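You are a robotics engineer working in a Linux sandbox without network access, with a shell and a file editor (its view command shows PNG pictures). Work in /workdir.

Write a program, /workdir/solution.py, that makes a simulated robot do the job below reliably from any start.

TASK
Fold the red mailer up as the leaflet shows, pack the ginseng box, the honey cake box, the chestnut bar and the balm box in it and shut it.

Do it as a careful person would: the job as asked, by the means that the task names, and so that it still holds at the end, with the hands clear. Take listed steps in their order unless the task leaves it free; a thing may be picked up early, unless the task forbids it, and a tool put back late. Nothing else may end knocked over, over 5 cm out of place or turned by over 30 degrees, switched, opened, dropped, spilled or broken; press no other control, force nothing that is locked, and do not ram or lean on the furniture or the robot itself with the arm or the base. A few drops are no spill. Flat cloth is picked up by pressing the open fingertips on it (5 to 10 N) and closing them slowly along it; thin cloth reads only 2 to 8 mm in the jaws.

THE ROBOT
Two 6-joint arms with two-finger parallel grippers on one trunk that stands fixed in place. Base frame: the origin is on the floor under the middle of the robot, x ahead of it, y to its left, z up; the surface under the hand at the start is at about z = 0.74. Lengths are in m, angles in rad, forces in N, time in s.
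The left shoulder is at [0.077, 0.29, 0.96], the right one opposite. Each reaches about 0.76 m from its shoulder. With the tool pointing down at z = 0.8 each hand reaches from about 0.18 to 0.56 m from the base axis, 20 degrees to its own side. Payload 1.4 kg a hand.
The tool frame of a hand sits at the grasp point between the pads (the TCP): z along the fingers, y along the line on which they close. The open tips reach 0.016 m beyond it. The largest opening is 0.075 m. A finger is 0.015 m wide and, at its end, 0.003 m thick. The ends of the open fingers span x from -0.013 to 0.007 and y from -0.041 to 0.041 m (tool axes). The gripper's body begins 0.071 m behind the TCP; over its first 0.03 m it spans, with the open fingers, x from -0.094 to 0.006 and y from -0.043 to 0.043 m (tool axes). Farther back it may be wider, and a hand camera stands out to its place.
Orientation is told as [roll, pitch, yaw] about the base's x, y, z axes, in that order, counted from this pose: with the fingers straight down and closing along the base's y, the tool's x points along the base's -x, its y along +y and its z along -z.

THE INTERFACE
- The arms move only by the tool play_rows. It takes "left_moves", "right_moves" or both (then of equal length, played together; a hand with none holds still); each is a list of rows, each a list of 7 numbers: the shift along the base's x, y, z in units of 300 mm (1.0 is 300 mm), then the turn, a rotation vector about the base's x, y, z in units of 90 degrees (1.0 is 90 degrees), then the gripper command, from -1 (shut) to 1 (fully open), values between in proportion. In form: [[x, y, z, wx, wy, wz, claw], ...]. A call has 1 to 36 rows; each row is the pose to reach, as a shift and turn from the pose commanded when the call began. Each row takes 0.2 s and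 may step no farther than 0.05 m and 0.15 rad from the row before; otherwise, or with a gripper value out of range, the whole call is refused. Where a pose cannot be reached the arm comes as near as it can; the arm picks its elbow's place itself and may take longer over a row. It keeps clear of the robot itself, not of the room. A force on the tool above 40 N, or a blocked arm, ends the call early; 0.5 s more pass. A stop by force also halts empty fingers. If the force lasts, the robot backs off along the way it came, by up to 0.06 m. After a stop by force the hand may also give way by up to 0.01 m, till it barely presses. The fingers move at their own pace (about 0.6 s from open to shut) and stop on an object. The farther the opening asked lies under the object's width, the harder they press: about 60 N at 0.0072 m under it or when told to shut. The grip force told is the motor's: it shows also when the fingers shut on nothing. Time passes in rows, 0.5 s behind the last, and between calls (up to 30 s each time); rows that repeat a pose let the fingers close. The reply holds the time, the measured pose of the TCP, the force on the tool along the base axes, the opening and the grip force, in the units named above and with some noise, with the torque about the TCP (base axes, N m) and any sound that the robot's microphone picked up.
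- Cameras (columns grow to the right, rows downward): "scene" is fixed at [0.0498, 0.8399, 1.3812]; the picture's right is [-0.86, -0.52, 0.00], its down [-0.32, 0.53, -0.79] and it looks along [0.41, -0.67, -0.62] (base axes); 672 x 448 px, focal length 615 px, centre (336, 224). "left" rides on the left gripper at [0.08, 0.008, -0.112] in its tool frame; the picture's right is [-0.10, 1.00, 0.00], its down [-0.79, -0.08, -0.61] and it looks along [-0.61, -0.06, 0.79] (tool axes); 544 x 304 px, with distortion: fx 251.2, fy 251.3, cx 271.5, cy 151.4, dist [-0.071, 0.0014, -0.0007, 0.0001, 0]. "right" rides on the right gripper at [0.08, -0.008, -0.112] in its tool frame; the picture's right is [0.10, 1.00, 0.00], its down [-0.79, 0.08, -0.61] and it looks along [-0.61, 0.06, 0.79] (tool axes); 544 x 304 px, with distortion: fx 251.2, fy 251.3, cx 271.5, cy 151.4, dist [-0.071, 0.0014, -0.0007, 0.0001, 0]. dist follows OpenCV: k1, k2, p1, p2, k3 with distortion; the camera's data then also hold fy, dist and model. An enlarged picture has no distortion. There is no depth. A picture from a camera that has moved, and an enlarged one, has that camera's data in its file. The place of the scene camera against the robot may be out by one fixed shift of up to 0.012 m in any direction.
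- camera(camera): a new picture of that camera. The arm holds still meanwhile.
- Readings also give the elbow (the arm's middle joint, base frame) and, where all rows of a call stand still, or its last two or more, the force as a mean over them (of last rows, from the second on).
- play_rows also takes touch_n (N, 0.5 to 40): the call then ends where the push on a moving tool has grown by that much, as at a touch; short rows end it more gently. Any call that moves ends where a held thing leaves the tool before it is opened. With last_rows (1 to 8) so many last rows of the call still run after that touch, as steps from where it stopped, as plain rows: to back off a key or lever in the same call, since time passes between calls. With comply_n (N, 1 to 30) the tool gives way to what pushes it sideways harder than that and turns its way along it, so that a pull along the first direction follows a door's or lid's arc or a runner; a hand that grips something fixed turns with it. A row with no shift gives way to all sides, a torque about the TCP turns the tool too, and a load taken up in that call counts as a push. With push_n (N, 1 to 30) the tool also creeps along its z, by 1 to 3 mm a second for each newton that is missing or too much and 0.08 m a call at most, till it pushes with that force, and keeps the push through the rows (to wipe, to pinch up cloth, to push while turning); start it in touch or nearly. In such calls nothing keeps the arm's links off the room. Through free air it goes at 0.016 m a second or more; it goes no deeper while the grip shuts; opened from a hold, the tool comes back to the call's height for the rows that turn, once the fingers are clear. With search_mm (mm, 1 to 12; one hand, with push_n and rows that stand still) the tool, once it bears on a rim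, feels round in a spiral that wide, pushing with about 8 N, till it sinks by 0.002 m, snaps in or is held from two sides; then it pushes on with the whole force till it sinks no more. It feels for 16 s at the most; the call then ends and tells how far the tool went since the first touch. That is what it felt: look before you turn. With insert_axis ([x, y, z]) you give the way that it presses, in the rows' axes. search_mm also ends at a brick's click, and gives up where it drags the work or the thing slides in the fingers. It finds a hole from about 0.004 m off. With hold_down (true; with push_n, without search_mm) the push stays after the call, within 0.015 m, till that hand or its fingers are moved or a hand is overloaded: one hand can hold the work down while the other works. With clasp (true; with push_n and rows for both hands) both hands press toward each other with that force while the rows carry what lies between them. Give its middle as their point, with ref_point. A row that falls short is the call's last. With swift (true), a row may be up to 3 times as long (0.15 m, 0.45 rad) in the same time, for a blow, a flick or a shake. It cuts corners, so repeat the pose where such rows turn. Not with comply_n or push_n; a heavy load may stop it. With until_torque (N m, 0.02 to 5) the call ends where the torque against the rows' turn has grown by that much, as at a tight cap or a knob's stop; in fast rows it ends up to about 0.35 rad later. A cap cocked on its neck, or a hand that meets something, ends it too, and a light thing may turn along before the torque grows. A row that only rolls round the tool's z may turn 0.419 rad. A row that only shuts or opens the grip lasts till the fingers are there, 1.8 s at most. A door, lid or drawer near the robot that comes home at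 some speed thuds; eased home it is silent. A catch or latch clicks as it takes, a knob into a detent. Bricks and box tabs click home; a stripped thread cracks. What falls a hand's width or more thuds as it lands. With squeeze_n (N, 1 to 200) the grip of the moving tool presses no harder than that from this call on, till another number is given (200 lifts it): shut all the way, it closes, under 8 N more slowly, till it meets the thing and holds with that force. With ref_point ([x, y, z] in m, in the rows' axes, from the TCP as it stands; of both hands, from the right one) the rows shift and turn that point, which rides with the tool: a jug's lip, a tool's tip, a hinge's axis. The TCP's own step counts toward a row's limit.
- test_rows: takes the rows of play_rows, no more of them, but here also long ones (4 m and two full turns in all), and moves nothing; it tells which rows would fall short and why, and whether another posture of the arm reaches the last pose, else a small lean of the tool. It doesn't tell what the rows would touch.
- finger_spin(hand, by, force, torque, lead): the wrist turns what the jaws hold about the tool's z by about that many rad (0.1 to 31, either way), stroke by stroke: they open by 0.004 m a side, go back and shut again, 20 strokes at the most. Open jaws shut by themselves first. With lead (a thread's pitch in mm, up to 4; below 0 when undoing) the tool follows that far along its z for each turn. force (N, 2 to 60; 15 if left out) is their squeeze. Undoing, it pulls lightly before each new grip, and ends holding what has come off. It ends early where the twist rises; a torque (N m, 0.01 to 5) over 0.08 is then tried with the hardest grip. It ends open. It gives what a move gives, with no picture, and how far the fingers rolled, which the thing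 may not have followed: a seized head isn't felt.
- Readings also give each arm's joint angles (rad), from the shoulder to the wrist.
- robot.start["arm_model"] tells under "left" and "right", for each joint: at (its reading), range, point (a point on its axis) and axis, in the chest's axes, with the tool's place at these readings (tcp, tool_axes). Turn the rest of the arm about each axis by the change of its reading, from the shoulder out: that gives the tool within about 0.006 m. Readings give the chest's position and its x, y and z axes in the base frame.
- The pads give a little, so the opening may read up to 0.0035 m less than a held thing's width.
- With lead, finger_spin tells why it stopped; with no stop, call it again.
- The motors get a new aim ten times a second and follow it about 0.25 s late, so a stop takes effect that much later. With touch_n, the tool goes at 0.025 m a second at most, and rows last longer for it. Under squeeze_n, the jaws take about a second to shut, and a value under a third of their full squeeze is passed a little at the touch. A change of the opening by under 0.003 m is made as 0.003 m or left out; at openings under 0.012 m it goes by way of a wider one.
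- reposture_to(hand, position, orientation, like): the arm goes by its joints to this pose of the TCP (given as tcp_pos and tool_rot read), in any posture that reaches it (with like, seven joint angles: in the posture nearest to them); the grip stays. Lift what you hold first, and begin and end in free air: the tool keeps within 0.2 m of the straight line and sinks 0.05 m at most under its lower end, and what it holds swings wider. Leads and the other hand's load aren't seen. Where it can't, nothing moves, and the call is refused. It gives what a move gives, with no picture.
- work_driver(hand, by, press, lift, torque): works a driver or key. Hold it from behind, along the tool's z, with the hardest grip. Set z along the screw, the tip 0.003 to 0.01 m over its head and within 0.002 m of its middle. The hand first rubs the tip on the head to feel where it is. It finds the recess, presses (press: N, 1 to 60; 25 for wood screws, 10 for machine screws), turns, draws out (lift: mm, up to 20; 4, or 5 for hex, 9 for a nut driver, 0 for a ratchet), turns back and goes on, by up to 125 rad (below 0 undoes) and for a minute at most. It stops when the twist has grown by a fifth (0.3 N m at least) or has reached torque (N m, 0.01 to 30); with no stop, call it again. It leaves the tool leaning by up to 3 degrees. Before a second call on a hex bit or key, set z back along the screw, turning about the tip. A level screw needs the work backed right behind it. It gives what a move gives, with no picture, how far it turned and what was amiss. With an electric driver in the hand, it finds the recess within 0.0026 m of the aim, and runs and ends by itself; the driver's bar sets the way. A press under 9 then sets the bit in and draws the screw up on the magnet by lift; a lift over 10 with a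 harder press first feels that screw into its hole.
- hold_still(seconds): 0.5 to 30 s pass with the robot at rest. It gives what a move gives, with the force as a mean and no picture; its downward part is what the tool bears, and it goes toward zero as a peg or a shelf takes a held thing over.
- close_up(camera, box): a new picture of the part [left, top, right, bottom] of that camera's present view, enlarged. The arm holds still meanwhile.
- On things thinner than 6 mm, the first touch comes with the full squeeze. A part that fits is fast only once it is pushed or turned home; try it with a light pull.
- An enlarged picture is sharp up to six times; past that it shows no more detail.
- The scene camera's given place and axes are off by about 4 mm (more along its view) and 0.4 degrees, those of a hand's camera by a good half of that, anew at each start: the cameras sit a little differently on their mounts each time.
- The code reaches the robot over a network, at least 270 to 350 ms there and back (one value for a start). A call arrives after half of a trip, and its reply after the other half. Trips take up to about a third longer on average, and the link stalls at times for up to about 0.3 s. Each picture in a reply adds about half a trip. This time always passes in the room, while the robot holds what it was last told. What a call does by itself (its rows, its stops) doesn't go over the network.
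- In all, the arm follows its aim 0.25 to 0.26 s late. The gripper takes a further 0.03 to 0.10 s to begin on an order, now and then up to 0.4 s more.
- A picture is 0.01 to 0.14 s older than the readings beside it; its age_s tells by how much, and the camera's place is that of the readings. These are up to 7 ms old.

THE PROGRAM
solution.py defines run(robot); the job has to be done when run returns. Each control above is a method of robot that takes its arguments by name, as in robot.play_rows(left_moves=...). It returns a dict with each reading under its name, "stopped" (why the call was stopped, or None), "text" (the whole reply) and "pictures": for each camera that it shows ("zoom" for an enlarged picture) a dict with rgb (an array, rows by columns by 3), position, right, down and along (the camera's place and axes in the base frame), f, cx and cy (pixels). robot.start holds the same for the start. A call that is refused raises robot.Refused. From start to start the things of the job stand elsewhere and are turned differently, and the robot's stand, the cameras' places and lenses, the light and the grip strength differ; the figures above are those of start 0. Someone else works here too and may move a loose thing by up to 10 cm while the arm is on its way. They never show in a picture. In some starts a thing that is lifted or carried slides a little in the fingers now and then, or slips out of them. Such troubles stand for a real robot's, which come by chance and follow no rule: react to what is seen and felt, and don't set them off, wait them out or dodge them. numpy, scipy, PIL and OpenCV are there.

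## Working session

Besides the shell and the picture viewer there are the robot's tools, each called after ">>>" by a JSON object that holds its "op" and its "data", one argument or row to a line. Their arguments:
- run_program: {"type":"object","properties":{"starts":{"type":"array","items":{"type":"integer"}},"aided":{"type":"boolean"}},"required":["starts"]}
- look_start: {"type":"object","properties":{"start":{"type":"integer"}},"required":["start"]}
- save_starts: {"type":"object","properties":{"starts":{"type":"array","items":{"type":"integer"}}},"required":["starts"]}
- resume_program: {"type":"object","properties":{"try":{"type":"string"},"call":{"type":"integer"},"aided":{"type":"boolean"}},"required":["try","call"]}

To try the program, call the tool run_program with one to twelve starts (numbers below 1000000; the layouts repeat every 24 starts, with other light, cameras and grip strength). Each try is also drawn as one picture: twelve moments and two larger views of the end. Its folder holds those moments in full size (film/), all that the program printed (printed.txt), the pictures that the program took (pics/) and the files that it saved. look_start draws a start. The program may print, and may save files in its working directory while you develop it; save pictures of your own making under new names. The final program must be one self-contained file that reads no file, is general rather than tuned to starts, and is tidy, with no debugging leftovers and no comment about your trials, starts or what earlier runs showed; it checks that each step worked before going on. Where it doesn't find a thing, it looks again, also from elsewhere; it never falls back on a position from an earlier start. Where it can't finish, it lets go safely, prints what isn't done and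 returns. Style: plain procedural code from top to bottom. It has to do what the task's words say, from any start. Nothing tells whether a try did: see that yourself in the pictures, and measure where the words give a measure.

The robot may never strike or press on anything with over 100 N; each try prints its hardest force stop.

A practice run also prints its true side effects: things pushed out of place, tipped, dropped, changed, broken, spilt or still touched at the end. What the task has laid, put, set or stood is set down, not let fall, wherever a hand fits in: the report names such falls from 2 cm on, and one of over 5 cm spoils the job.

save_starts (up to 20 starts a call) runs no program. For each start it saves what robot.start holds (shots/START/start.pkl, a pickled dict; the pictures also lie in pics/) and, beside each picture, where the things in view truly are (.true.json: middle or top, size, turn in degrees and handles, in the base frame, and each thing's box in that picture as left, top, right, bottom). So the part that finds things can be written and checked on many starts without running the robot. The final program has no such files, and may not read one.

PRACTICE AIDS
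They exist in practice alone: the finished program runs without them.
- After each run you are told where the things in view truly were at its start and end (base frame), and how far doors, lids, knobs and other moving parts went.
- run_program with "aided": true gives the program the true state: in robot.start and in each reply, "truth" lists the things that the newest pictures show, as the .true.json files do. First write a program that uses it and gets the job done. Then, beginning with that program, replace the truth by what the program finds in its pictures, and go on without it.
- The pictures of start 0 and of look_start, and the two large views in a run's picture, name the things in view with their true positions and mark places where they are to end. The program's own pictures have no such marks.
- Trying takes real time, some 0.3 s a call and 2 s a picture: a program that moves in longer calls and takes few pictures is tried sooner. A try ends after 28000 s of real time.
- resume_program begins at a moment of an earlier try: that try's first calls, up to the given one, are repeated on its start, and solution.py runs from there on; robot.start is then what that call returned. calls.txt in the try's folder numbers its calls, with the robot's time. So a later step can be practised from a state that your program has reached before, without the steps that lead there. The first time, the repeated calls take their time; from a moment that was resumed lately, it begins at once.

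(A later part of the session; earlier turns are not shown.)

```bash
cd /workdir; cat src/15_model.py src/20_see.py src/25_items.py
```

```text
# ---------------------------------------------------------------- the mailer's shape

def both_halves(outline):
    return outline + [(-u, v) for u, v in outline[::-1]]


# name: (parent, a point of its crease, the way in which it leaves the crease, outline), all on the flat blank
PANELS = {
    'base': (None, None, None, both_halves([(108.3, -66.5), (108.3, 66.5)])),
    'front': ('base', (0, -66.5), (0, -1), both_halves([(0.1, -119), (6.5, -121), (10, -124.5), (12, -129.8), (105.5, -129.8), (105.5, -66.5)])),
    'back': ('base', (0, 66.5), (0, 1), both_halves([(105.5, 66.5), (105.5, 129.5)])),
    'lid': ('back', (0, 129.5), (0, 1), both_halves([(99.3, 129.5), (99.3, 259)])),
    'flap': ('lid', (0, 259), (0, 1), both_halves([(93.5, 259), (93.5, 297), (91.5, 304), (88, 309.5), (81, 314), (74, 315.8)])),
}
for side, s in SIDE.items():
    ear = [(105, 70.3), (165, 70.3), (168.7, 74), (168.7, 112), (144.5, 124.8), (105, 127.5)]
    for name, parent, crease, outline in (
            ('front ear', 'front', 105, [(u, -v) for u, v in ear]),
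            ('back ear', 'back', 105, ear),
            ('wing', 'lid', 97.5, [(97.5, 132), (109, 134), (116, 137.7), (123, 143.4), (135.5, 157.7), (149.3, 181),
                                   (152.4, 188.4), (152.4, 233.3), (97.5, 254)]),
            ('outer', 'base', 108.3, [(108.3, -68.3), (171.3, -68.3), (171.3, 68.3), (108.3, 68.3)]),
            ('top', side + ' outer', 171.3, [(171.3, -66), (178.1, -64), (178.1, 64), (171.3, 66)]),
            ('inner', side + ' top', 178.1, [(178.1, -64), (241, -61), (241, 61), (178.1, 64)])):
        PANELS[f'{side} {name}'] = parent, (s * crease, 0), (s, 0), [(s * u, v) for u, v in outline]


def panel_poses(folds):
    """The turn and shift that take each panel from the flat blank to its place, for fold angles in degrees."""
    poses = {'base': (np.eye(3), np.zeros(3))}
    for name, (parent, crease, way, _) in PANELS.items():
        if parent:
            axes, shift = poses[parent]
            spin, pivot = turn(np.cross((*way, 0), (0, 0, np.radians(folds.get(name, 0))))), np.array([*crease, 1.5])
            poses[name] = axes @ spin, shift + axes @ (pivot - spin @ pivot)
    return poses


def outlines(folds):
    """The corners of every panel in the mailer's frame."""
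    return {name: np.array([(u, v, 1.5) for u, v in PANELS[name][3]]) @ axes.T + shift
            for name, (axes, shift) in panel_poses(folds).items()}


# ---------------------------------------------------------------- seeing the mailer

def project(view, points):
    """Pixels of points that are given in a camera's own axes."""
    x, y = np.moveaxis(np.clip(points[..., :2] / np.maximum(points[..., 2:], 1e-3), -1.6, 1.6), -1, 0)
    k1, k2, p1, p2, k3 = view.get('dist', np.zeros(5))
    r2 = x * x + y * y
    radial = 1 + r2 * (k1 + r2 * (k2 + r2 * k3))
    x, y = x * radial + 2 * p1 * x * y + p2 * (r2 + 2 * x * x), y * radial + p1 * (r2 + 2 * y * y) + 2 * p2 * x * y
    return np.stack([view['cx'] + view['f'] * x, view['cy'] + view.get('fy', view['f']) * y], -1)


def sample(image, pixels):
    """The image at pixels of any shape; 0 outside it."""
    x, y = (pixels[..., i].reshape(-1, 1).astype(np.float32) for i in (0, 1))
    parts = [cv2.remap(image, x[i:i + 30000], y[i:i + 30000], cv2.INTER_LINEAR) for i in range(0, len(x), 30000)]
    return np.concatenate(parts).reshape(pixels.shape[:-1] + image.shape[2:])


def ramp(values, zero, one):
    return np.clip((values - zero) / (one - zero), 0, 1)


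def redness(rgb):
    """1 where a picture shows the red card, -1 where it surely does not, 0 where the dark robot may hide it."""
    r, g, b = np.moveaxis(cv2.GaussianBlur(rgb.astype(np.float32), (0, 0), 0.7), -1, 0)
    red = ramp(g / (r + 1), 0.66, 0.44) * ramp((g - b) / (np.maximum(r - b, 0) + 2), 0.42, 0.22)
    return (red * ramp(r, 20, 45) - (1 - red) * ramp(g, 50, 75)).astype(np.float32)


def rims(spacing=6):
    """Points along the edge of every panel, on the flat blank."""
    points = {}
    for name, (*_, outline) in PANELS.items():
        corners = np.array([(u, v, 1.5) for u, v in outline])
        points[name] = np.vstack([np.linspace(a, b, int(np.linalg.norm(b - a) / spacing) + 1, endpoint=False)
                                  for a, b in zip(corners, np.roll(corners, -1, 0))])
    return points


RIMS = rims()


def silhouette(view, eye, folds):
    """Points of the mailer's outline as a camera sees it, by panel: their flat places, pixels and outward normals."""
    position, axes = eye
    drawn, seen = np.zeros(view['red'].shape, np.uint8), {}
    for name, (spin, shift) in panel_poses(folds).items():
        flat = RIMS[name] + (0, 0, 1.5 * np.sign((position - shift) @ spin[:, 2] - 1.5))
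        points = (flat @ spin.T + shift - position) @ axes
        pixels = project(view, points)
        if (points[:, 2] > 20).any():
            cv2.fillPoly(drawn, [np.round(pixels * 16).astype(np.int32)], 1, shift=4)
            seen[name] = flat, pixels, (np.abs(points[:, :2]) < 1.3 * points[:, 2:]).all(1)
    found, size = {}, np.array(drawn.shape[::-1])
    for name, (flat, pixels, ahead) in seen.items():
        along = np.roll(pixels, -1, 0) - pixels
        middle = pixels + along / 2
        normal = along[:, ::-1] * (1, -1) / (np.linalg.norm(along, axis=1, keepdims=True) + 1e-9)
        normal *= np.sign((normal * middle).sum(1) @ np.linalg.norm(along, axis=1))
        free = sample(drawn, middle[:, None] + normal[:, None] * [[2.5], [4.5], [7]]).max(1) == 0
        keep = free & ahead & np.roll(ahead, -1) & ((middle > 3) & (middle < size - 4)).all(1)
        if keep.any():
            found[name] = (flat + np.roll(flat, -1, 0))[keep] / 2, middle[keep], normal[keep]
    return found


def find_edges(view, outline, reach):
    """For each point of an outline, the nearest step from red to not red along its normal."""
    edges, steps = {}, np.arange(-reach - 4, reach + 5)
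    for name, (flat, pixels, normal) in outline.items():
        profile = sample(view['red'], pixels[:, None] + normal[:, None] * steps[:, None])
        windows = np.lib.stride_tricks.sliding_window_view(profile, 9, 1)
        inner, outer = windows[..., :4].mean(2), -windows[..., 5:].mean(2)
        best = (np.minimum(inner, outer) + 0.3 * (inner + outer) - 0.3 * np.abs(steps[4:-4]) / reach).argmax(1)
        rows = np.arange(len(best))
        inner, outer = inner[rows, best, None], outer[rows, best, None]
        clear = np.minimum(inner, outer)[:, 0] > 0.4
        offset = steps[4:-4][best] + ramp(windows[rows, best], -outer.clip(0.4), inner.clip(0.4)).sum(1) - 4.5
        if clear.any():
            edges[name] = flat[clear], (pixels + normal * offset[:, None])[clear], normal[clear]
    return edges


def misfit(view, eye, poses, edges):
    """By how many pixels the mailer's outline misses the edges found for it."""
    if not edges:
        return np.zeros(0)
    points = np.vstack([flat @ poses[name][0].T + poses[name][1] for name, (flat, _, _) in edges.items()])
    pixels, normals = (np.vstack([edge[i] for edge in edges.values()]) for i in (1, 2))
    return ((project(view, (points - eye[0]) @ eye[1]) - pixels) * normals).sum(1)


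def fit(views, model, spread, reaches):
    """Finds the small corrections with which model(corrections) -> (cameras, folds) matches the pictures.

    spread is the root of their covariance beforehand. Gives them, their covariance, and how many points of the
    outline each picture shows in place.
    """
    x = np.zeros(len(spread))
    for reach in reaches:
        eyes, folds = model(spread @ x)
        edges = [find_edges(view, silhouette(view, eye, folds), reach) for view, eye in zip(views, eyes)]

        def errors(x):
            eyes, folds = model(spread @ x)
            poses = panel_poses(folds)
            return [misfit(view, eye, poses, found) for view, eye, found in zip(views, eyes, edges)]

        error = np.concatenate(errors(x))
        slopes = np.stack([(np.concatenate(errors(x + step)) - error) / 0.01 for step in np.eye(len(x)) * 0.01], 1)
        change = np.zeros(len(x))
        for scale in (reach, reach / 2, reach / 4, reach / 4):
            weight = 1 / (1 + ((error + slopes @ change) / scale) ** 2) ** 2 / (2 + reach / 3) ** 2
            normal = slopes.T @ (slopes * weight[:, None]) + np.eye(len(x))
            change = -np.linalg.solve(normal, slopes.T @ (weight * error) + x)
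        x += change
    return spread @ x, spread @ np.linalg.solve(normal, spread.T), [int((np.abs(e) < 2).sum()) for e in errors(x)]


def as_view(camera, picture):
    """A picture together with its camera's pose: on the tool for a hand's camera, in the room for the scene camera."""
    position, axes = picture['position'], np.stack([picture['right'], picture['down'], picture['along']], 1)
    view = dict(picture, camera=camera, mount=(position, axes))
    if camera in HANDS:
        tcp, tool_axes = S.read[camera]
        view.update(read=(tcp, tool_axes), lines=joint_lines(camera, tcp, tool_axes),
                    mount=((position - tcp) @ tool_axes, tool_axes.T @ axes))
    view['clear'], red = clear_of_arms(view), redness(picture['rgb'])
    view['red'] = np.maximum(red, red * view['clear'])
    view['small'] = cv2.resize(view['red'], None, fx=0.25, fy=0.25, interpolation=cv2.INTER_AREA)
    return view


def clear_of_arms(view):
    """1 where a picture is not covered by an arm, else 0."""
    (position, axes), clear = camera_pose(view), np.ones(view['rgb'].shape[:2], np.float32)
    for hand in HANDS:
        foot, shoulder, elbow, pitch, wrist, _ = (point for point, _ in joint_lines(hand, S.pos[hand], S.rot[hand]))
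        limbs = [(foot - 0.08 * UP, shoulder, 0.06), (shoulder, elbow, 0.055), (elbow, pitch, 0.06)]
        if hand == view['camera']:
            finger = np.array([(8, -2, 19), (8, 6, 19), (-8, -2, 19), (-50, -2, -28), (-96, -2, -50), (10, 26, -46), (10, -2, -80)]) + (0, S.gap[hand] / 2, 0)
            for part in finger, finger * (1, -1, 1), np.array([(x, y, z) for x in (10, -96) for y in (-50, 50) for z in (-68, -90)]):
                corners = project(view, (part / 1000 - view['mount'][0]) @ view['mount'][1])
                cv2.fillConvexPoly(clear, cv2.convexHull(corners.astype(np.int32)), 0)
        else:
            tips, palm, eye = (S.pos[hand] + S.rot[hand] @ point for point in ((0, 0, 0), (-0.045, 0, -0.085), (0.085, 0, -0.118)))
            limbs += [(pitch, wrist, 0.05), (wrist, palm, 0.07), (palm, tips, 0.045), (palm, eye, 0.025)]
        for start, end, radius in limbs:
            points = (np.linspace(start, end, 14) - position) @ axes
            points = points[(np.abs(points[:, :2]) < 1.6 * points[:, 2:]).all(1)]
            for pixel, depth in zip(project(view, points).astype(int), points[:, 2]):
                cv2.circle(clear, pixel.tolist(), int(view['f'] * radius / depth), 0, -1)
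    return clear


def picture(camera):
    return as_view(camera, S.robot.camera(camera=camera)['pictures'][camera])


def camera_pose(view, errors=None):
    errors = (errors or S.errors)[view['camera']]
    position, axes = view['mount'][0] + errors[-6:-3], turn(errors[-3:]) @ view['mount'][1]
    if view['camera'] in HANDS:
        tcp, tool_axes = true_pose(view['camera'], *view['read'], errors, view['lines'])
        position, axes = tcp + tool_axes @ position, tool_axes @ axes
    return position, axes


def eye_of(pose, place=None):
    """A camera's pose in the frame of the mailer, which stands at a place (x, y, yaw)."""
    x, y, yaw = frame() if place is None else place
    axes = yawed(yaw)
    return (pose[0] - (x, y, TABLE)) @ axes * 1000, axes.T @ pose[1]


def calibrate(views, place_doubt=(0.015, 0.015, 3)):
    """Learns the errors of the arms and the cameras, and where the flat blank lies, from pictures of it."""
    arm = [0.012, 0.012, 0.012, 0.06, 0.035, 0.05] + [0.008] * 3 + [0.007] * 3 + [0.0022] * 3 + [0.004] * 3
    doubt = np.diag(arm + arm + [0.008] * 3 + [0.007] * 3) if S.doubt is None else S.doubt

    def corrected(x):
        return {name: S.errors[name] + part for name, part in zip(S.errors, np.split(x, (18, 36, 42)))}

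    def model(x):
        errors = corrected(x)
        return [eye_of(camera_pose(view, errors), frame() + x[42:]) for view in views], {}

    x, covariance, found = fit(views, model, block_diag(doubt, np.diag(place_doubt)), (36, 28, 20, 14, 9, 5, 3, 3))
    S.errors, S.doubt = corrected(x), np.linalg.cholesky(covariance[:42, :42])
    set_frame(*(frame() + x[42:]))
    for hand in S.sent:
        S.aim[hand] = (*true_pose(hand, *S.sent[hand]), S.aim[hand][2])
        S.pos[hand], S.rot[hand] = true_pose(hand, *S.read[hand])
    return found


def red_within(views, place, corners):
    """The areas (cm2) of red and of other colours that the pictures show within the mailer's panels."""
    areas = np.zeros(2)
    for view in views:
        position, axes = eye_of(view['pose'], place)
        drawn = np.zeros(view['small'].shape, np.uint8)
        for points in corners:
            points = (points - position) @ axes
            if (points[:, 2] > 20).all():
                cv2.fillPoly(drawn, [np.round(project(view, points) * 4).astype(np.int32)], 1, shift=4)
        inside = view['small'][drawn > 0] * (0.4 * np.linalg.norm(position) / view['f']) ** 2
        areas += inside.clip(0).sum(), -inside.clip(None, 0).sum()
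    return areas


def settle(views, loose, place, folds):
    """Fits the mailer's place and its loose panels to the edges in pictures, from angles at which the panels cover most red."""
    folds = dict(folds)

    def model(x):
        wobbles = x[3 + len(loose):].reshape(-1, 3)
        eyes = [eye_of((view['pose'][0], turn(wobble) @ view['pose'][1]), place + x[:3]) for view, wobble in zip(views, wobbles)]
        return eyes, {**folds, **{name: folds.get(name, 0) + change for name, change in zip(loose, x[3:])}}

    for again in (True, False):
        x = fit(views, model, np.diag([0.008, 0.008, 3] + [8] * len(loose) + [0.003] * 3 * len(views)), (24, 16, 10, 6, 4, 3))[0]
        place, folds, changed = place + x[:3], model(x)[1], False
        for name in loose if again else ():
            angles = [folds[name], *range(0, 131, 10)]
            gains = [np.subtract(*red_within(views, place, outlines({**folds, name: angle}).values())) for angle in angles]
            if max(gains) > gains[0] + 15:
                folds[name], changed = angles[np.argmax(gains)], True
        if not changed:
            return red_within(views, place, outlines(folds).values()), place, folds


def match(views, loose):
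    """Fits the mailer to pictures; where it is not as expected, searches round about for it."""
    views = [dict(view, pose=camera_pose(view)) for view in views]
    (red, other), place, folds = settle(views, loose, frame(), S.folds)
    if other > 0.03 * red or any(abs(folds[name] - S.folds.get(name, 0)) > 15 for name in loose):
        shifts, corners = np.linspace(-0.1, 0.1, 11), outlines(S.folds).values()
        places = [frame() + (x, y, yaw) for x in shifts for y in shifts for yaw in (-12, 0, 12)]
        elsewhere = settle(views, loose, max(places, key=lambda place: np.subtract(*red_within(views, place, corners))), S.folds)
        if np.subtract(*elsewhere[0]) > 1.03 * (red - other):
            (red, other), place, folds = elsewhere
    set_frame(*place)
    S.folds = folds
    return other / (red + other + 1)


def look(*loose):
    """Finds anew where the partly folded mailer stands, and the angles of the panels named."""
    return match([picture(camera) for camera in ('scene',) + HANDS], loose)


# ---------------------------------------------------------------- the table from above

CELL = 0.004
GROUND = np.stack(np.meshgrid(np.arange(0.08, 1, CELL), np.arange(-0.85, 0.8, CELL), [TABLE], indexing='ij'), -1)[:, :, 0]


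def from_above(view, image, height=0):
    """An image that belongs to a view, laid out on the table or on a level above it; 0 where the camera does not see."""
    position, axes = camera_pose(view)
    return sample(image, project(view, (GROUND + height * UP - position) @ axes))


def stencil(polygons, yaw, reach):
    """Polygons (mm), turned by a yaw and drawn in the table's cells about the middle of a square."""
    drawn = np.zeros((2 * reach + 1, 2 * reach + 1), np.uint8)
    for corners in polygons:
        cells = np.asarray(corners, float)[:, :2] @ yawed(yaw)[:2, :2].T / 1000 / CELL + reach
        cv2.fillPoly(drawn, [np.round(cells[:, ::-1] * 16).astype(np.int32)], 1, shift=4)
    return drawn.astype(np.float32)


def against_surroundings(shape, width):
    """The filter that takes the mean within a shape less the mean in a band around it."""
    band = cv2.dilate(shape, np.ones((3, 3)), iterations=width) - shape
    return shape / shape.sum() - band / band.sum()


def find_blank(views):
    """Searches the whole table for the flat blank; gives the share of it that the best place explains."""
    red = np.stack([from_above(view, view['red']) for view in views])
    red, best = red.sum(0) / np.maximum(np.abs(red).sum(0), 0.5), (0, None)
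    for yaw in range(-270, 90, 4):
        match = cv2.filter2D(red, -1, against_surroundings(stencil(outlines({}).values(), yaw, 92), 8) / 2, borderType=cv2.BORDER_CONSTANT)
        if match.max() > best[0]:
            best = match.max(), (*GROUND.reshape(-1, 3)[match.argmax(), :2], yaw)
    if best[1]:
        set_frame(*best[1])
    return best[0]


# ---------------------------------------------------------------- seeing the table and the things on it

SIZES = {'ginseng box': (105, 42, 18), 'honey cake box': (75, 50, 18), 'chestnut bar': (100, 34, 17), 'balm box': (85, 36, 18)}
BAND = 0.2        # the share of each that is printed in another colour, at one end
# Colours as logarithms of green / red, blue / green and green, less those of the table's wood.
TINTS = [('ginseng box', -0.2, 0.06, -0.85), ('ginseng box', -0.42, 0.12, -1.25), ('honey cake box', 0.02, -0.36, 0),
         ('chestnut bar', 0.33, -0.04, 0.05), ('balm box', 0.33, 0.46, 0.1), ('wood', 0, 0, 0), ('wood', -0.02, -0.04, -0.35),
         ('wood', 0.12, 0.08, 0.35), ('card', -0.65, 0.2, -0.6), ('other', 0.16, 0.26, -0.1), ('other', 0, 0.14, -1.15)]


def tints(view):
    r, g, b = np.moveaxis(np.log(cv2.GaussianBlur(view['rgb'].astype(np.float32), (0, 0), 0.7) + 4), -1, 0)
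    tint = np.stack([g - r, b - g, g], -1) - np.float32((-0.32, -0.46, 5))
    wood = (np.abs(tint) < (0.14, 0.2, 0.8)).all(-1) & (view['clear'] > 0)
    return tint - np.median(tint[wood], 0) if wood.sum() > 500 else tint


def table_map(views, height=0.015):
    """For each kind of thing and each cell of the table, the share of the pictures that show its colour there.

    Near and steep views count most, and glare least.
    """
    shares, count = {name: 0 for name, *_ in TINTS}, 0
    for view in views:
        tint, ray = cv2.GaussianBlur(from_above(view, tints(view), height), (0, 0), 0.7), (camera_pose(view)[0] - GROUND).astype(np.float32)
        plain = view['clear'] * ramp(view['rgb'][..., 1].astype(np.float32), 260, 225)
        seen = from_above(view, plain, height) ** 3 * view['f'] / 250 * ray[..., 2] ** 2 / (ray ** 2).sum(-1) ** 1.5
        distances = np.stack([(((tint - np.float32(colour)) / np.float32((0.09, 0.12, 0.3))) ** 2).sum(-1) for _, *colour in TINTS])
        weights = np.exp((distances.min(0) - distances) / 2)
        for (name, *_), weight in zip(TINTS, weights / weights.sum(0)):
            shares[name] += weight * seen
        count += seen
    return {name: share / (count + 0.05) for name, share in shares.items()}


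def best_run(values, length):
    """The slice of a row, of a length in m, that has the greatest sum."""
    cells = round(length / CELL)
    start = np.convolve(values, np.ones(cells), 'valid').argmax()
    return slice(start, start + cells)


def find_table(views):
    """Finds the table's edges and the corner of the easel that stands at its far left."""
    shares, xs, ys = table_map(views, 0), GROUND[:, 0, 0], GROUND[0, :, 1]
    wood = shares['wood'] + shares['card'] / 2 - shares['other'] - shares['ginseng box'] - shares['balm box']
    deep = best_run(wood[:, np.abs(ys + 0.2) < 0.22].mean(1), 0.568)
    wide = best_run(wood[deep.start + 5:deep.start + 70].mean(0), 1.148)
    S.table, left_half = (xs[deep][0], xs[deep][-1], ys[wide][0], ys[wide][-1]), slice((wide.start + wide.stop) // 2, wide.stop)
    hidden = 0.5 - (shares['wood'] + shares['chestnut bar'] + covered(GROUND))[deep, left_half].clip(0, 1)
    sums = hidden[::-1, ::-1].cumsum(0).cumsum(1)[::-1, ::-1]
    row, column = np.unravel_index(sums.argmax(), sums.shape)
    S.easel = xs[deep][row], ys[left_half][column]


def on_table(points, margin=0):
    """Which points lie on the free part of the table, by a margin."""
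    (x, y), (near, far, right, left) = np.moveaxis(points[..., :2], -1, 0), S.table
    return ((x > near + margin) & (x < far - margin) & (y > right + margin) & (y < left - margin)
            & (np.hypot((S.easel[0] - x).clip(0), (S.easel[1] - y).clip(0)) > margin))


def rectangle(length, width):
    return np.array([(1, 1), (-1, 1), (-1, -1), (1, -1)]) * (length / 2, width / 2)


def covered(points, margin=0, place=None, polygons=None):
    """Which points of the table lie under the mailer (or under polygons in its frame), or within a margin (m) of it."""
    x, y, yaw = frame() if place is None else place
    drawn = cv2.dilate(stencil(polygons or outlines(S.folds).values(), yaw, 100), np.ones((3, 3)), iterations=round(margin / CELL))
    return sample(drawn, (points - (x, y, 0))[..., 1::-1] / CELL + 100) > 0.5


def as_cells(points):
    return (points - GROUND[0, 0])[..., 1::-1] / CELL


def spot_item(name, shares):
    """Where on the table an item's shape and colour fit best, and how well (1 at best)."""
    best, free = (0, None), on_table(GROUND, 0.01) & ~covered(GROUND, 0.008)
    own, either = shares[name] * free, sum(shares[other] for other in SIZES) * free
    for yaw in range(0, 180, 6):
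        pattern = against_surroundings(stencil([rectangle(*np.subtract(SIZES[name][:2], 4))], yaw, 20), 3)
        match = cv2.filter2D(own, -1, pattern).clip(0) ** 0.7 * cv2.filter2D(either, -1, pattern).clip(0) ** 0.3
        if match.max() > best[0]:
            best = match.max(), np.array([*GROUND.reshape(-1, 3)[match.argmax(), :2], yaw])
    return best


def fit_item(name, view, place):
    """Moves an item's edges onto the steps of colour in a picture; gives the step at the weakest edge of its top, and its place."""
    (length, width, height), (eye, axes) = np.divide(SIZES[name], 1000), camera_pose(view)
    tint, corners = np.dstack([tints(view) * np.float32((2, 2, 1)), view['clear']]), rectangle(length, width)

    def edge(start, end, z):
        across = unit((end[1] - start[1], start[0] - end[0], 0))
        return np.linspace((*start, z), (*end, z), 14)[1:-1] + across * [[[-0.0017]], [[0.0017]]]

    def search(place, reach, swing):
        sides, toward = list(zip(corners, np.roll(corners, -1, 0))), ((eye - (*place[:2], 0)) @ yawed(place[2]))[:2]
        edges = np.array([edge(*side, height) for side in sides + [corners[[0, 3]] - (BAND * length, 0)]]
                         + [edge(a, b, 0) for a, b in sides if (toward - a) @ unit(a + b) > 0.2 * (eye[2] - TABLE)])
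        shifts = np.stack(np.meshgrid(*[np.linspace(-reach, reach, 19)] * 2, [TABLE]), -1).reshape(-1, 3) + (*place[:2], 0)
        fits = []
        for yaw in place[2] + np.linspace(-swing, swing, 11):
            colours = sample(tint, project(view, (edges @ yawed(yaw).T + shifts[:, None, None, None] - eye) @ axes))
            steps = np.linalg.norm(((colours[:, :, 1] - colours[:, :, 0]) * (colours[..., 3:].min(2) > 0.99)).mean(2), axis=-1)
            best = np.sqrt(steps).sum(1).argmax()
            fits.append((np.sqrt(steps[best]).sum(), np.sort(steps[best, :5])[1], (*shifts[best, :2], yaw)))
        return max(fits)

    rough = max(search(place + (0, 0, flip), 0.018, 15) for flip in (0, 90, 180, 270))
    _, weakest, place = search(rough[2], 0.003, 3)
    return weakest, np.array(place)
```

```bash
cd /workdir; cat src/30_fold.py
```

```text
# ---------------------------------------------------------------- folding

def press_on(hand, spot, axes, newtons=20, approach=50):
    travel(**{hand: [at((*spot, approach), axes, 0), at((*spot, 16), axes)]})
    touch_down(hand)
    push(hand, (0, 0, -newtons))


def has_card(hand):
    return 1.5 < S.gap[hand] < 5


def front_edge(angle, along, axes, level, gap=0, ahead=0):
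    """The aim with which the left hand bears, with some newtons along the card, on the front edge of the blank as it rises about its back crease."""
    across, radius = 1.4 * min(angle / 12, 1), 196 - ahead
    force = (0, along * cos(angle) + across * sin(angle), across * cos(angle) - along * sin(angle))
    return strained('left', at((-50, 63.5 - radius * cos(angle), level + radius * sin(angle)), axes, gap, -1), force)


def loosen_front(newtons, back):
    """Draws the held blank against the left fingertips, which lift its front edge by friction, so that it stays off the table."""
    level = touch_down('left', 2.5)
    go('left', by((0, 0, -7), 'left'))
    push('right', (0, 0, -9))
    go('right', by((0, -42, 0), 'right'), step=5, rest=1)
    push('right', (0, -4, -23))
    S.origin = world((0, tip('left')[1] + 132.5, 0))
    dbg('held', *HANDS)

    def edge(angle, along, level=level, ahead=0):
        return front_edge(angle, along, leaning('left', 0, back - angle / 2, 90), level, 0, ahead)

    go('left', edge(0, newtons, level - 7), step=12)
    go('left', *[edge(angle, newtons) for angle in (2, 4, *range(7, 27, 3))], step=6, rest=10)
    dbg(f'lifted {newtons} {back}', 'left')
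    go('left', edge(16, 7), edge(10, 7), edge(4, 5), edge(4, 0, ahead=-15), step=12)
    dbg('down', 'left')


def prise_up_front(newtons, back):
    """Holds the blank down, scoops its front edge up so that it bends at the back crease, and pinches that edge."""
    slope = first_in_reach('left', (24, 22, 20, 18), lambda slope: [at((-50, -143, 0), leaning('left', 0, slope, 90), 75, -1)])
    hook, hold, scoop = leaning('left', 0, back, 90), leaning('right', 32, -5, -72), leaning('left', 0, slope, 90)
    travel(left=[at((-50, -150, 70), hook, 0), at((-50, -143, 16), hook)], right=[at((30, 115, 70), hold, 0), at((30, 115, 16), hold)])
    touch_down('right')
    if world((-50, -138, 0))[0] > S.table[0]:
        loosen_front(newtons, back)
        go('left', at((-50, -146, 40), scoop, 45, -1), at((-50, -140, 14), scoop, 75, -1))
        level = touch_down('left', 2.5, finger=-1)
        go('left', front_edge(0, 5, scoop, level + 1, 75), step=12, rest=1)
    else:
        push('right', (0, -4, -23))
        go('left', at((-50, -146, 40), scoop, 45, -1), *[at((-50, v, z), scoop, 75, -1) for v, z in ((-146, 14), (-146, -9), (-126, -9))], step=20)
        level = 0

    def edge(angle, along, ahead, gap=75):
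        return front_edge(angle, along, leaning('left', max(0, angle - 50) / 2, min(24, slope + angle / 3), 90), level, gap, ahead)

    go('left', *[edge(angle, 5, 0) for angle in (1, 2, 4, 7, 10)], step=6)
    dbg('10', 'left')
    go('left', *[edge(angle, 3, 4 + angle / 5) for angle in (20, 30, 40, 50, 60, 70, 78, 85)], step=12)
    dbg('85', *HANDS)
    wait(10)
    go('left', *[edge(angle, 0, 22) for angle in (72, 60, 48)], step=20)
    go('left', edge(48, 0, 22, 35), edge(48, 0, 22, 0), step=8, rest=3)
    dbg('pinched', 'left')
    lift_off('right', height=60)
    return has_card('left')


def raise_front():
    """Stands the pinched front wall up and folds it on, so that it springs back upright."""
    u, upright, holding, (x, y, yaw) = -50, leaning('left', 6, 0, 90), leaning('right', 32, 0, 10), S.places['walls']
    travel(right=[at((215, 110, 135), holding)])
    set_frame(x, S.origin[1], yaw)
    go('left', at((u, -55, 95), leaning('left', 3, 12, 90)), at((u, -66.5, 60), upright), step=15)
    set_frame(x, y, yaw)
    go('left', at((u, -66.5, 58), upright), step=15)
    dbg('upright', 'left')
    grip = touch_down('left', 4, depth=10)
    S.origin = world((tip('left') - (u, -66.5, 0)) * (1, 1, 0))
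    travel(right=[at((140, 50, 90), holding)])
    press_on('right', (77, 18), holding)

    def arc(angle, gap, radius=47):
        point = (u, -66.5 - radius * cos(angle) - 1.5 * sin(angle), 1.5 + radius * sin(angle) - 1.5 * cos(angle))
        return at(point, upright, gap, -1)

    go('left', strained('left', arc(90, 12, grip), (0, 3, 0)), rest=1)
    dbg('opened', *HANDS)
    follow('left', [arc(92, 30), *[arc(angle, 55) for angle in (98, 106, 114, 122, 129, 135, 135)]], step=12)
    push('left', (0, 3, -13), rounds=3)
    wait(20)
    dbg('flat', *HANDS)
    lift_off('left', height=12)
    go('left', at((u, -70, 52), upright, 55, -1), at((u, -66.5, 52), upright), at((u, -66.5, 100), upright), step=20)
    aside = leaning('left', 20, 0, -55)
    travel(left=[at((-165, -20, 100), aside, 0)])
    S.folds.update(front=82, back=35, lid=0)
    look('front', 'back')
    press_on('left', (-163, -20), aside, approach=100)
    lift_off('right', height=60)


def raise_back():
    """Turns the lid over like a page, so that the back wall springs back upright."""
    back = first_in_reach('right', (0, 3, 6, 9), lambda back: [at((u, v, 40), leaning('right', 56, back, 0)) for u, v in ((200, 192), (78, 204))])

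    def page(angle, radius, u=78, out=50, behind=8):
        point = (u, 66.5 + radius * cos(angle) + behind * sin(angle), radius * sin(angle) - behind * cos(angle))
        return at(point, leaning('right', out, back * ramp(angle, 85, 40), 0), 0)

    travel(right=[at((200, 90, 110), page(0, 0, out=56)[1], 0), page(15, 130, 200, 56)])
    go('right', page(13, 130, out=56), step=25)
    dbg('under', *HANDS)
    go('right', page(25, 148, out=56), page(40, 160, out=56), page(55, 160, out=56), page(70, 150, out=54), page(85, 135),
       page(100, 125), page(116, 115), page(128, 105), step=20)
    dbg('pass2', 'right')
    follow('right', [page(132, 88), page(135, 72), page(137, 62), page(137, 62)], step=20)
    push('right', (0, -3, -11), rounds=3)
    wait(20)
    dbg('pressed', *HANDS)
    lift_off('right', height=12)
    go('right', *[page(angle, 100, 85) for angle in (125, 110, 95, 78)], page(72, 115, 190), at((200, 0, 160), page(0, 0)[1]), step=25)
    S.folds.update(back=82)
    look('front', 'back')


def raise_walls():
    for newtons, back in ((8, -1), (9, -2), (7, 0), (9.5, 1), (8, -3), (7, -2), (9, 0), (8, 1), (8, -1)):
        if prise_up_front(newtons, back):
            break
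        go('left', by((0, -40, 20), 'left', 40))
        match(high_pictures(HIGH_LOOKS[:1]) + [picture('scene')], ())
    else:
        raise Failed('the front edge of the blank could not be lifted')
    raise_front()
    if S.folds['front'] < 60:
        raise Failed('the front wall does not stay up')
    for _ in range(3):
        raise_back()
        if S.folds['back'] > 70:
            lift_off('left', height=100)
            return
    raise Failed('the back wall does not stay up')


def front_grip(hand, z, gap=None):
    return at((SIDE[hand] * 62, -68, z), leaning(hand, 21, 0, 90), gap)


def pinch_front(hand, place=None):
    """Takes the front wall between the fingers, and slides the mailer by it to a place if one is given."""
    for _ in range(3):
        travel(**{hand: [front_grip(hand, 115, 50)]})
        if go(hand, front_grip(hand, 42), step=25) and jaws(hand, 0, rest=1, squeeze_n=200) and has_card(hand):
            break
        let_go_front(hand)
        look('front', 'back')
    else:
        raise Failed('the front wall could not be gripped')
    if place is not None and np.abs((frame() - place) / (0.005, 0.005, 2)).max() > 1:
        set_frame(*place)
        go(hand, front_grip(hand, 44), step=15, swing=0.08, rest=1)


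def hold_front(hand, place=None):
    pinch_front(hand, place)
    touch_down(hand, 4, depth=20)
    push(hand, (0, 0, -14))


def let_go_front(hand):
    go(hand, (S.pos[hand], S.rot[hand], None), (None, None, 30), rest=1)
    go(hand, by((0, 0, 75), hand))


def tuck_ears(hand):
    """Sweeps both ears on one side round with a fingertip, so far that they spring back square to their walls."""
    side, holder = SIDE[hand], OTHER[hand]
    # For each angle of the back (1) and the front (-1) ear, how the hand leans so that only the fingertip touches it.
    leans = {1: {-30: (58, 20, 35), 0: (62, -2, 20), 30: (63, -4, 20), 55: (59, 18, 20), 80: (58, 30, 24), 95: (47, 28, 68),
                 110: (39, 26, 98), 160: (40, 32, 92)},
             -1: {-40: (18, 4, -70), 0: (18, 12, -70), 35: (22, 8, -70), 70: (25, 3, -70), 130: (25, -4, -70), 160: (25, -12, -70)}}

    def sweep(end, angle, radius=46, z=21, behind=7):
        point = (side * (105 + radius * cos(angle) + behind * sin(angle)), end * (67.5 - radius * sin(angle) + behind * cos(angle)), z)
        lean = [np.interp(angle, list(leans[end]), values) for values in zip(*leans[end].values())]
        return at(point, leaning(hand, *lean), 0)

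    travel(**{hand: [at((side * 205, 0, 110), sweep(1, 35)[1], 0)]})
    press_on(holder, (-side * 55, -5), leaning(holder, 23, 12, 90), approach=110)
    look('front', 'back')
    low = sweep(1, -30)[1]
    go(hand, at((side * 210, 60, 70), low), at((side * 195, 106, 30), low), at((side * 152, 107, 22), low), step=30)
    for end in (1, -1):
        go(hand, *[sweep(end, angle) for angle in (0, 15, 30, 43, 55, 68, 80, 95, 110, 122)], step=10)
        dbg('120', hand)
        follow(hand, [sweep(end, angle) for angle in (140, 155, 158)], step=10)
        wait(8)
        dbg('ear', hand)
        go(hand, *[sweep(end, angle) for angle in (135, 110, 95, 80, 62)], step=20)
        if end == 1:
            go(hand, sweep(1, 55, z=80), sweep(-1, 30, z=95), sweep(-1, -40, z=85), sweep(-1, -40), step=30)
    go(hand, by((0, 0, 80), hand))
    lift_off(holder, height=110)
    S.folds.update({hand + ' front ear': 90, hand + ' back ear': 88, 'front': 77})
    look('front', 'back', hand + ' front ear', hand + ' back ear')


def fold_ears():
    pinch_front('left', S.places['ears'])
    let_go_front('left')
    for hand in HANDS:
        for _ in range(2):
            tuck_ears(hand)
            if min(S.folds[hand + ' front ear'], S.folds[hand + ' back ear']) > 55:
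                break
        else:
            raise Failed(f'the {hand} ears do not stay in')


def raised(hand, angle, radius=110, behind=6):
    """The waypoint from which a fingertip props a side panel at an angle."""
    point = (SIDE[hand] * (108.3 + radius * cos(angle) + behind * sin(angle)), min(-15, angle - 45), radius * sin(angle) - behind * cos(angle))
    return at(point, leaning(hand, 50 - angle / 4, 10 + angle / 6, 0), 0)


def crease_side(hand):
    """Tilts the mailer by its front wall, slips a fingertip under one side panel and bends the panel, so that it stays off the table."""
    side, holder, scoop = SIDE[hand], OTHER[hand], leaning(hand, 50, 10, 0)
    for height in (98, 108):
        travel(**{hand: [at((side * 262, -45, 110), scoop, 0)]})
        pinch_front(holder, S.places['sides'])
        go(holder, front_grip(holder, height), step=15)
        go(hand, at((side * 262, -45, 16), scoop), at((side * 222, -45, 11), scoop), step=25)
        dbg('under', *HANDS)
        go(holder, front_grip(holder, 48), step=15)
        touch_down(holder, 4, depth=20)
        push(holder, (0, 0, -14))
        go(hand, *[raised(hand, angle) for angle in (15, 30, 45, 60, 75, 88)], step=15)
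        dbg('raised', *HANDS)
        go(hand, raised(hand, 60), raised(hand, 30, 120), raised(hand, 25, 160), raised(hand, 50, 170), step=30)
        let_go_front(holder)
        S.folds.update({hand + ' outer': 38, hand + ' top': 2, hand + ' inner': 2, 'front': 83})
        look('back', hand + ' outer')
        if S.folds[hand + ' outer'] > 25:
            return
    raise Failed(f'the {hand} side wall could not be lifted')


def lid_at(z):
    """The v of the upright lid at a height."""
    return 67 + 63 / tan(S.folds['back']) + (z - 64) / tan(S.folds['back'] + S.folds['lid'])


def right_back_wall(hand):
    """Nudges the lid forward by its wing, till the back ears stand on the base."""
    side, axes = SIDE[hand], leaning(hand, 50, 20, 0)
    for forward in (69, 65, 60):
        behind = max(lid_at(130) + 28, 115)
        go(hand, *[at((side * u, v, 130), axes, 0) for u, v in ((205, 40), (185, behind), (138, behind))])
        go(hand, at((side * 138, forward, 130), axes), step=12, rest=8)
        go(hand, at((side * 138, 105, 130), axes), step=10)
        go(hand, at((side * 190, 105, 130), axes), at((side * 225, 20, 130), axes))
        look('back')
        if S.folds['back'] > 81:
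            return
    raise Failed('the back wall does not stand upright')


def clear_wing(hand):
    """Bends a wing of the lid a little backward, out of the way of the side panel."""
    side, axes = SIDE[hand], leaning(hand, 50, 25, 0)
    go(hand, at((side * 205, 15, 135), axes, 0), at((side * 138, 20, 135), axes))
    go(hand, at((side * 138, 95, 135), axes), step=12, rest=8)
    dbg('wing back', hand)
    go(hand, at((side * 138, 30, 135), axes), at((side * 225, 15, 135), axes), step=30)


def stand_side(hand):
    """Props a side panel upright, past the wing of the lid."""
    for _ in range(3):
        go(hand, raised(hand, 22, 160), raised(hand, 22))
        go(hand, *[raised(hand, angle) for angle in (45, 60, 72, 80)], step=20, rest=1)
        dbg('raised', *HANDS)
        if abs(lag(hand)[0]) < 9:
            return go(hand, raised(hand, 88))
        go(hand, raised(hand, 60), raised(hand, 30, 120), raised(hand, 25, 160), raised(hand, 50, 170), step=30)
        clear_wing(hand)
    raise Failed(f'the {hand} side panel does not get past the lid')


def roll_side(hand):
    """Rolls the inner half of a propped side panel over the ears, and squeezes it against the outer half."""
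    side = SIDE[hand]

    def rolled(angle, out, gap=75, radius=46, behind=6):
        point = (side * (108.3 - radius * sin(angle) + behind * cos(angle)), min(22, angle / 2 - 12), 64.5 + radius * cos(angle) + behind * sin(angle))
        return at(point, leaning(hand, out, min(50, 25 + angle * 0.4), 0), gap, side)

    def astride(inner, gap, z):
        return at((side * (inner + gap / 2), 22, z), leaning(hand, 0, 50, 0), gap)

    go(hand, rolled(3, 24, 0), *[rolled(3, 22, gap) for gap in (15, 30, 45, 60, 75)], step=12)
    go(hand, *[rolled(angle, 22 - angle / 4) for angle in (12, 30, 50, 68, 82)], step=12)
    dbg('rolled', hand)
    go(hand, astride(62, 75, 60), astride(64, 75, 46), step=6, rest=1)
    go(hand, astride(66, 60, 44), astride(68, 46, 40), astride(74, 39, 32), astride(80, 33, 24), step=4, rest=1)
    dbg('deep', hand)
    for z in (21, 19, 19, 22, 17):
        go(hand, astride(90, 21, z), astride(97, 14, z), rest=1)
        go(hand, astride(105, 0, z), rest=6, squeeze_n=200)
        dbg('shut', hand)
        if S.gap[hand] < 11:
            return
    raise Failed(f'the {hand} inner wall does not go round')


def press_tabs(hand):
    """Bears on a rolled wall with the palm while the jaws move its tabs to and fro over their slots; True if they clicked."""
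    clicks = S.clicks
    jaws(hand, 13, rest=2)
    go(hand, by((0, 0, -22), hand), step=3, touch_n=6)
    for squeeze, down in ((20, 13), (35, 7), (12, 13), (60, 6), (25, 13), (15, 7), (30, 14), (10, 6), (45, 12), (20, 8)):
        push(hand, (0, 0, -down), 1, PALM)
        dbg('pressed', hand)
        if S.clicks > clicks:
            break
        for newtons in (squeeze, 9, 5):
            jaws(hand, 0, rest=3, squeeze_n=newtons)
        dbg('eased', hand)
        jaws(hand, 12.5, rest=2, squeeze_n=200)
    push(hand, (0, 0, -15), 1, PALM)
    dbg('home', *HANDS)
    lift_off(hand, height=8)
    jaws(hand, 34, rest=1)
    go(hand, by((0, -5, 75), hand), step=25)
    return S.clicks > clicks


def fold_sides():
    for hand in reversed(HANDS):
        crease_side(hand)
    for hand, make_way in zip(HANDS, (right_back_wall, clear_wing)):
        travel(**{hand: [at((SIDE[hand] * 225, 0, 135), leaning(hand, 50, 12, 0), 0)]})
        hold_front(OTHER[hand])
        make_way(hand)
        stand_side(hand)
        roll_side(hand)
        clicked = press_tabs(hand)
        let_go_front(OTHER[hand])
        S.folds.update({hand + ' outer': 90, hand + ' top': 90, hand + ' inner': 90, 'front': 88, 'back': 88})
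        look('back', hand + ' outer')
        if not clicked or S.folds[hand + ' outer'] < 78:
            raise Failed(f'the {hand} side wall did not lock')
```

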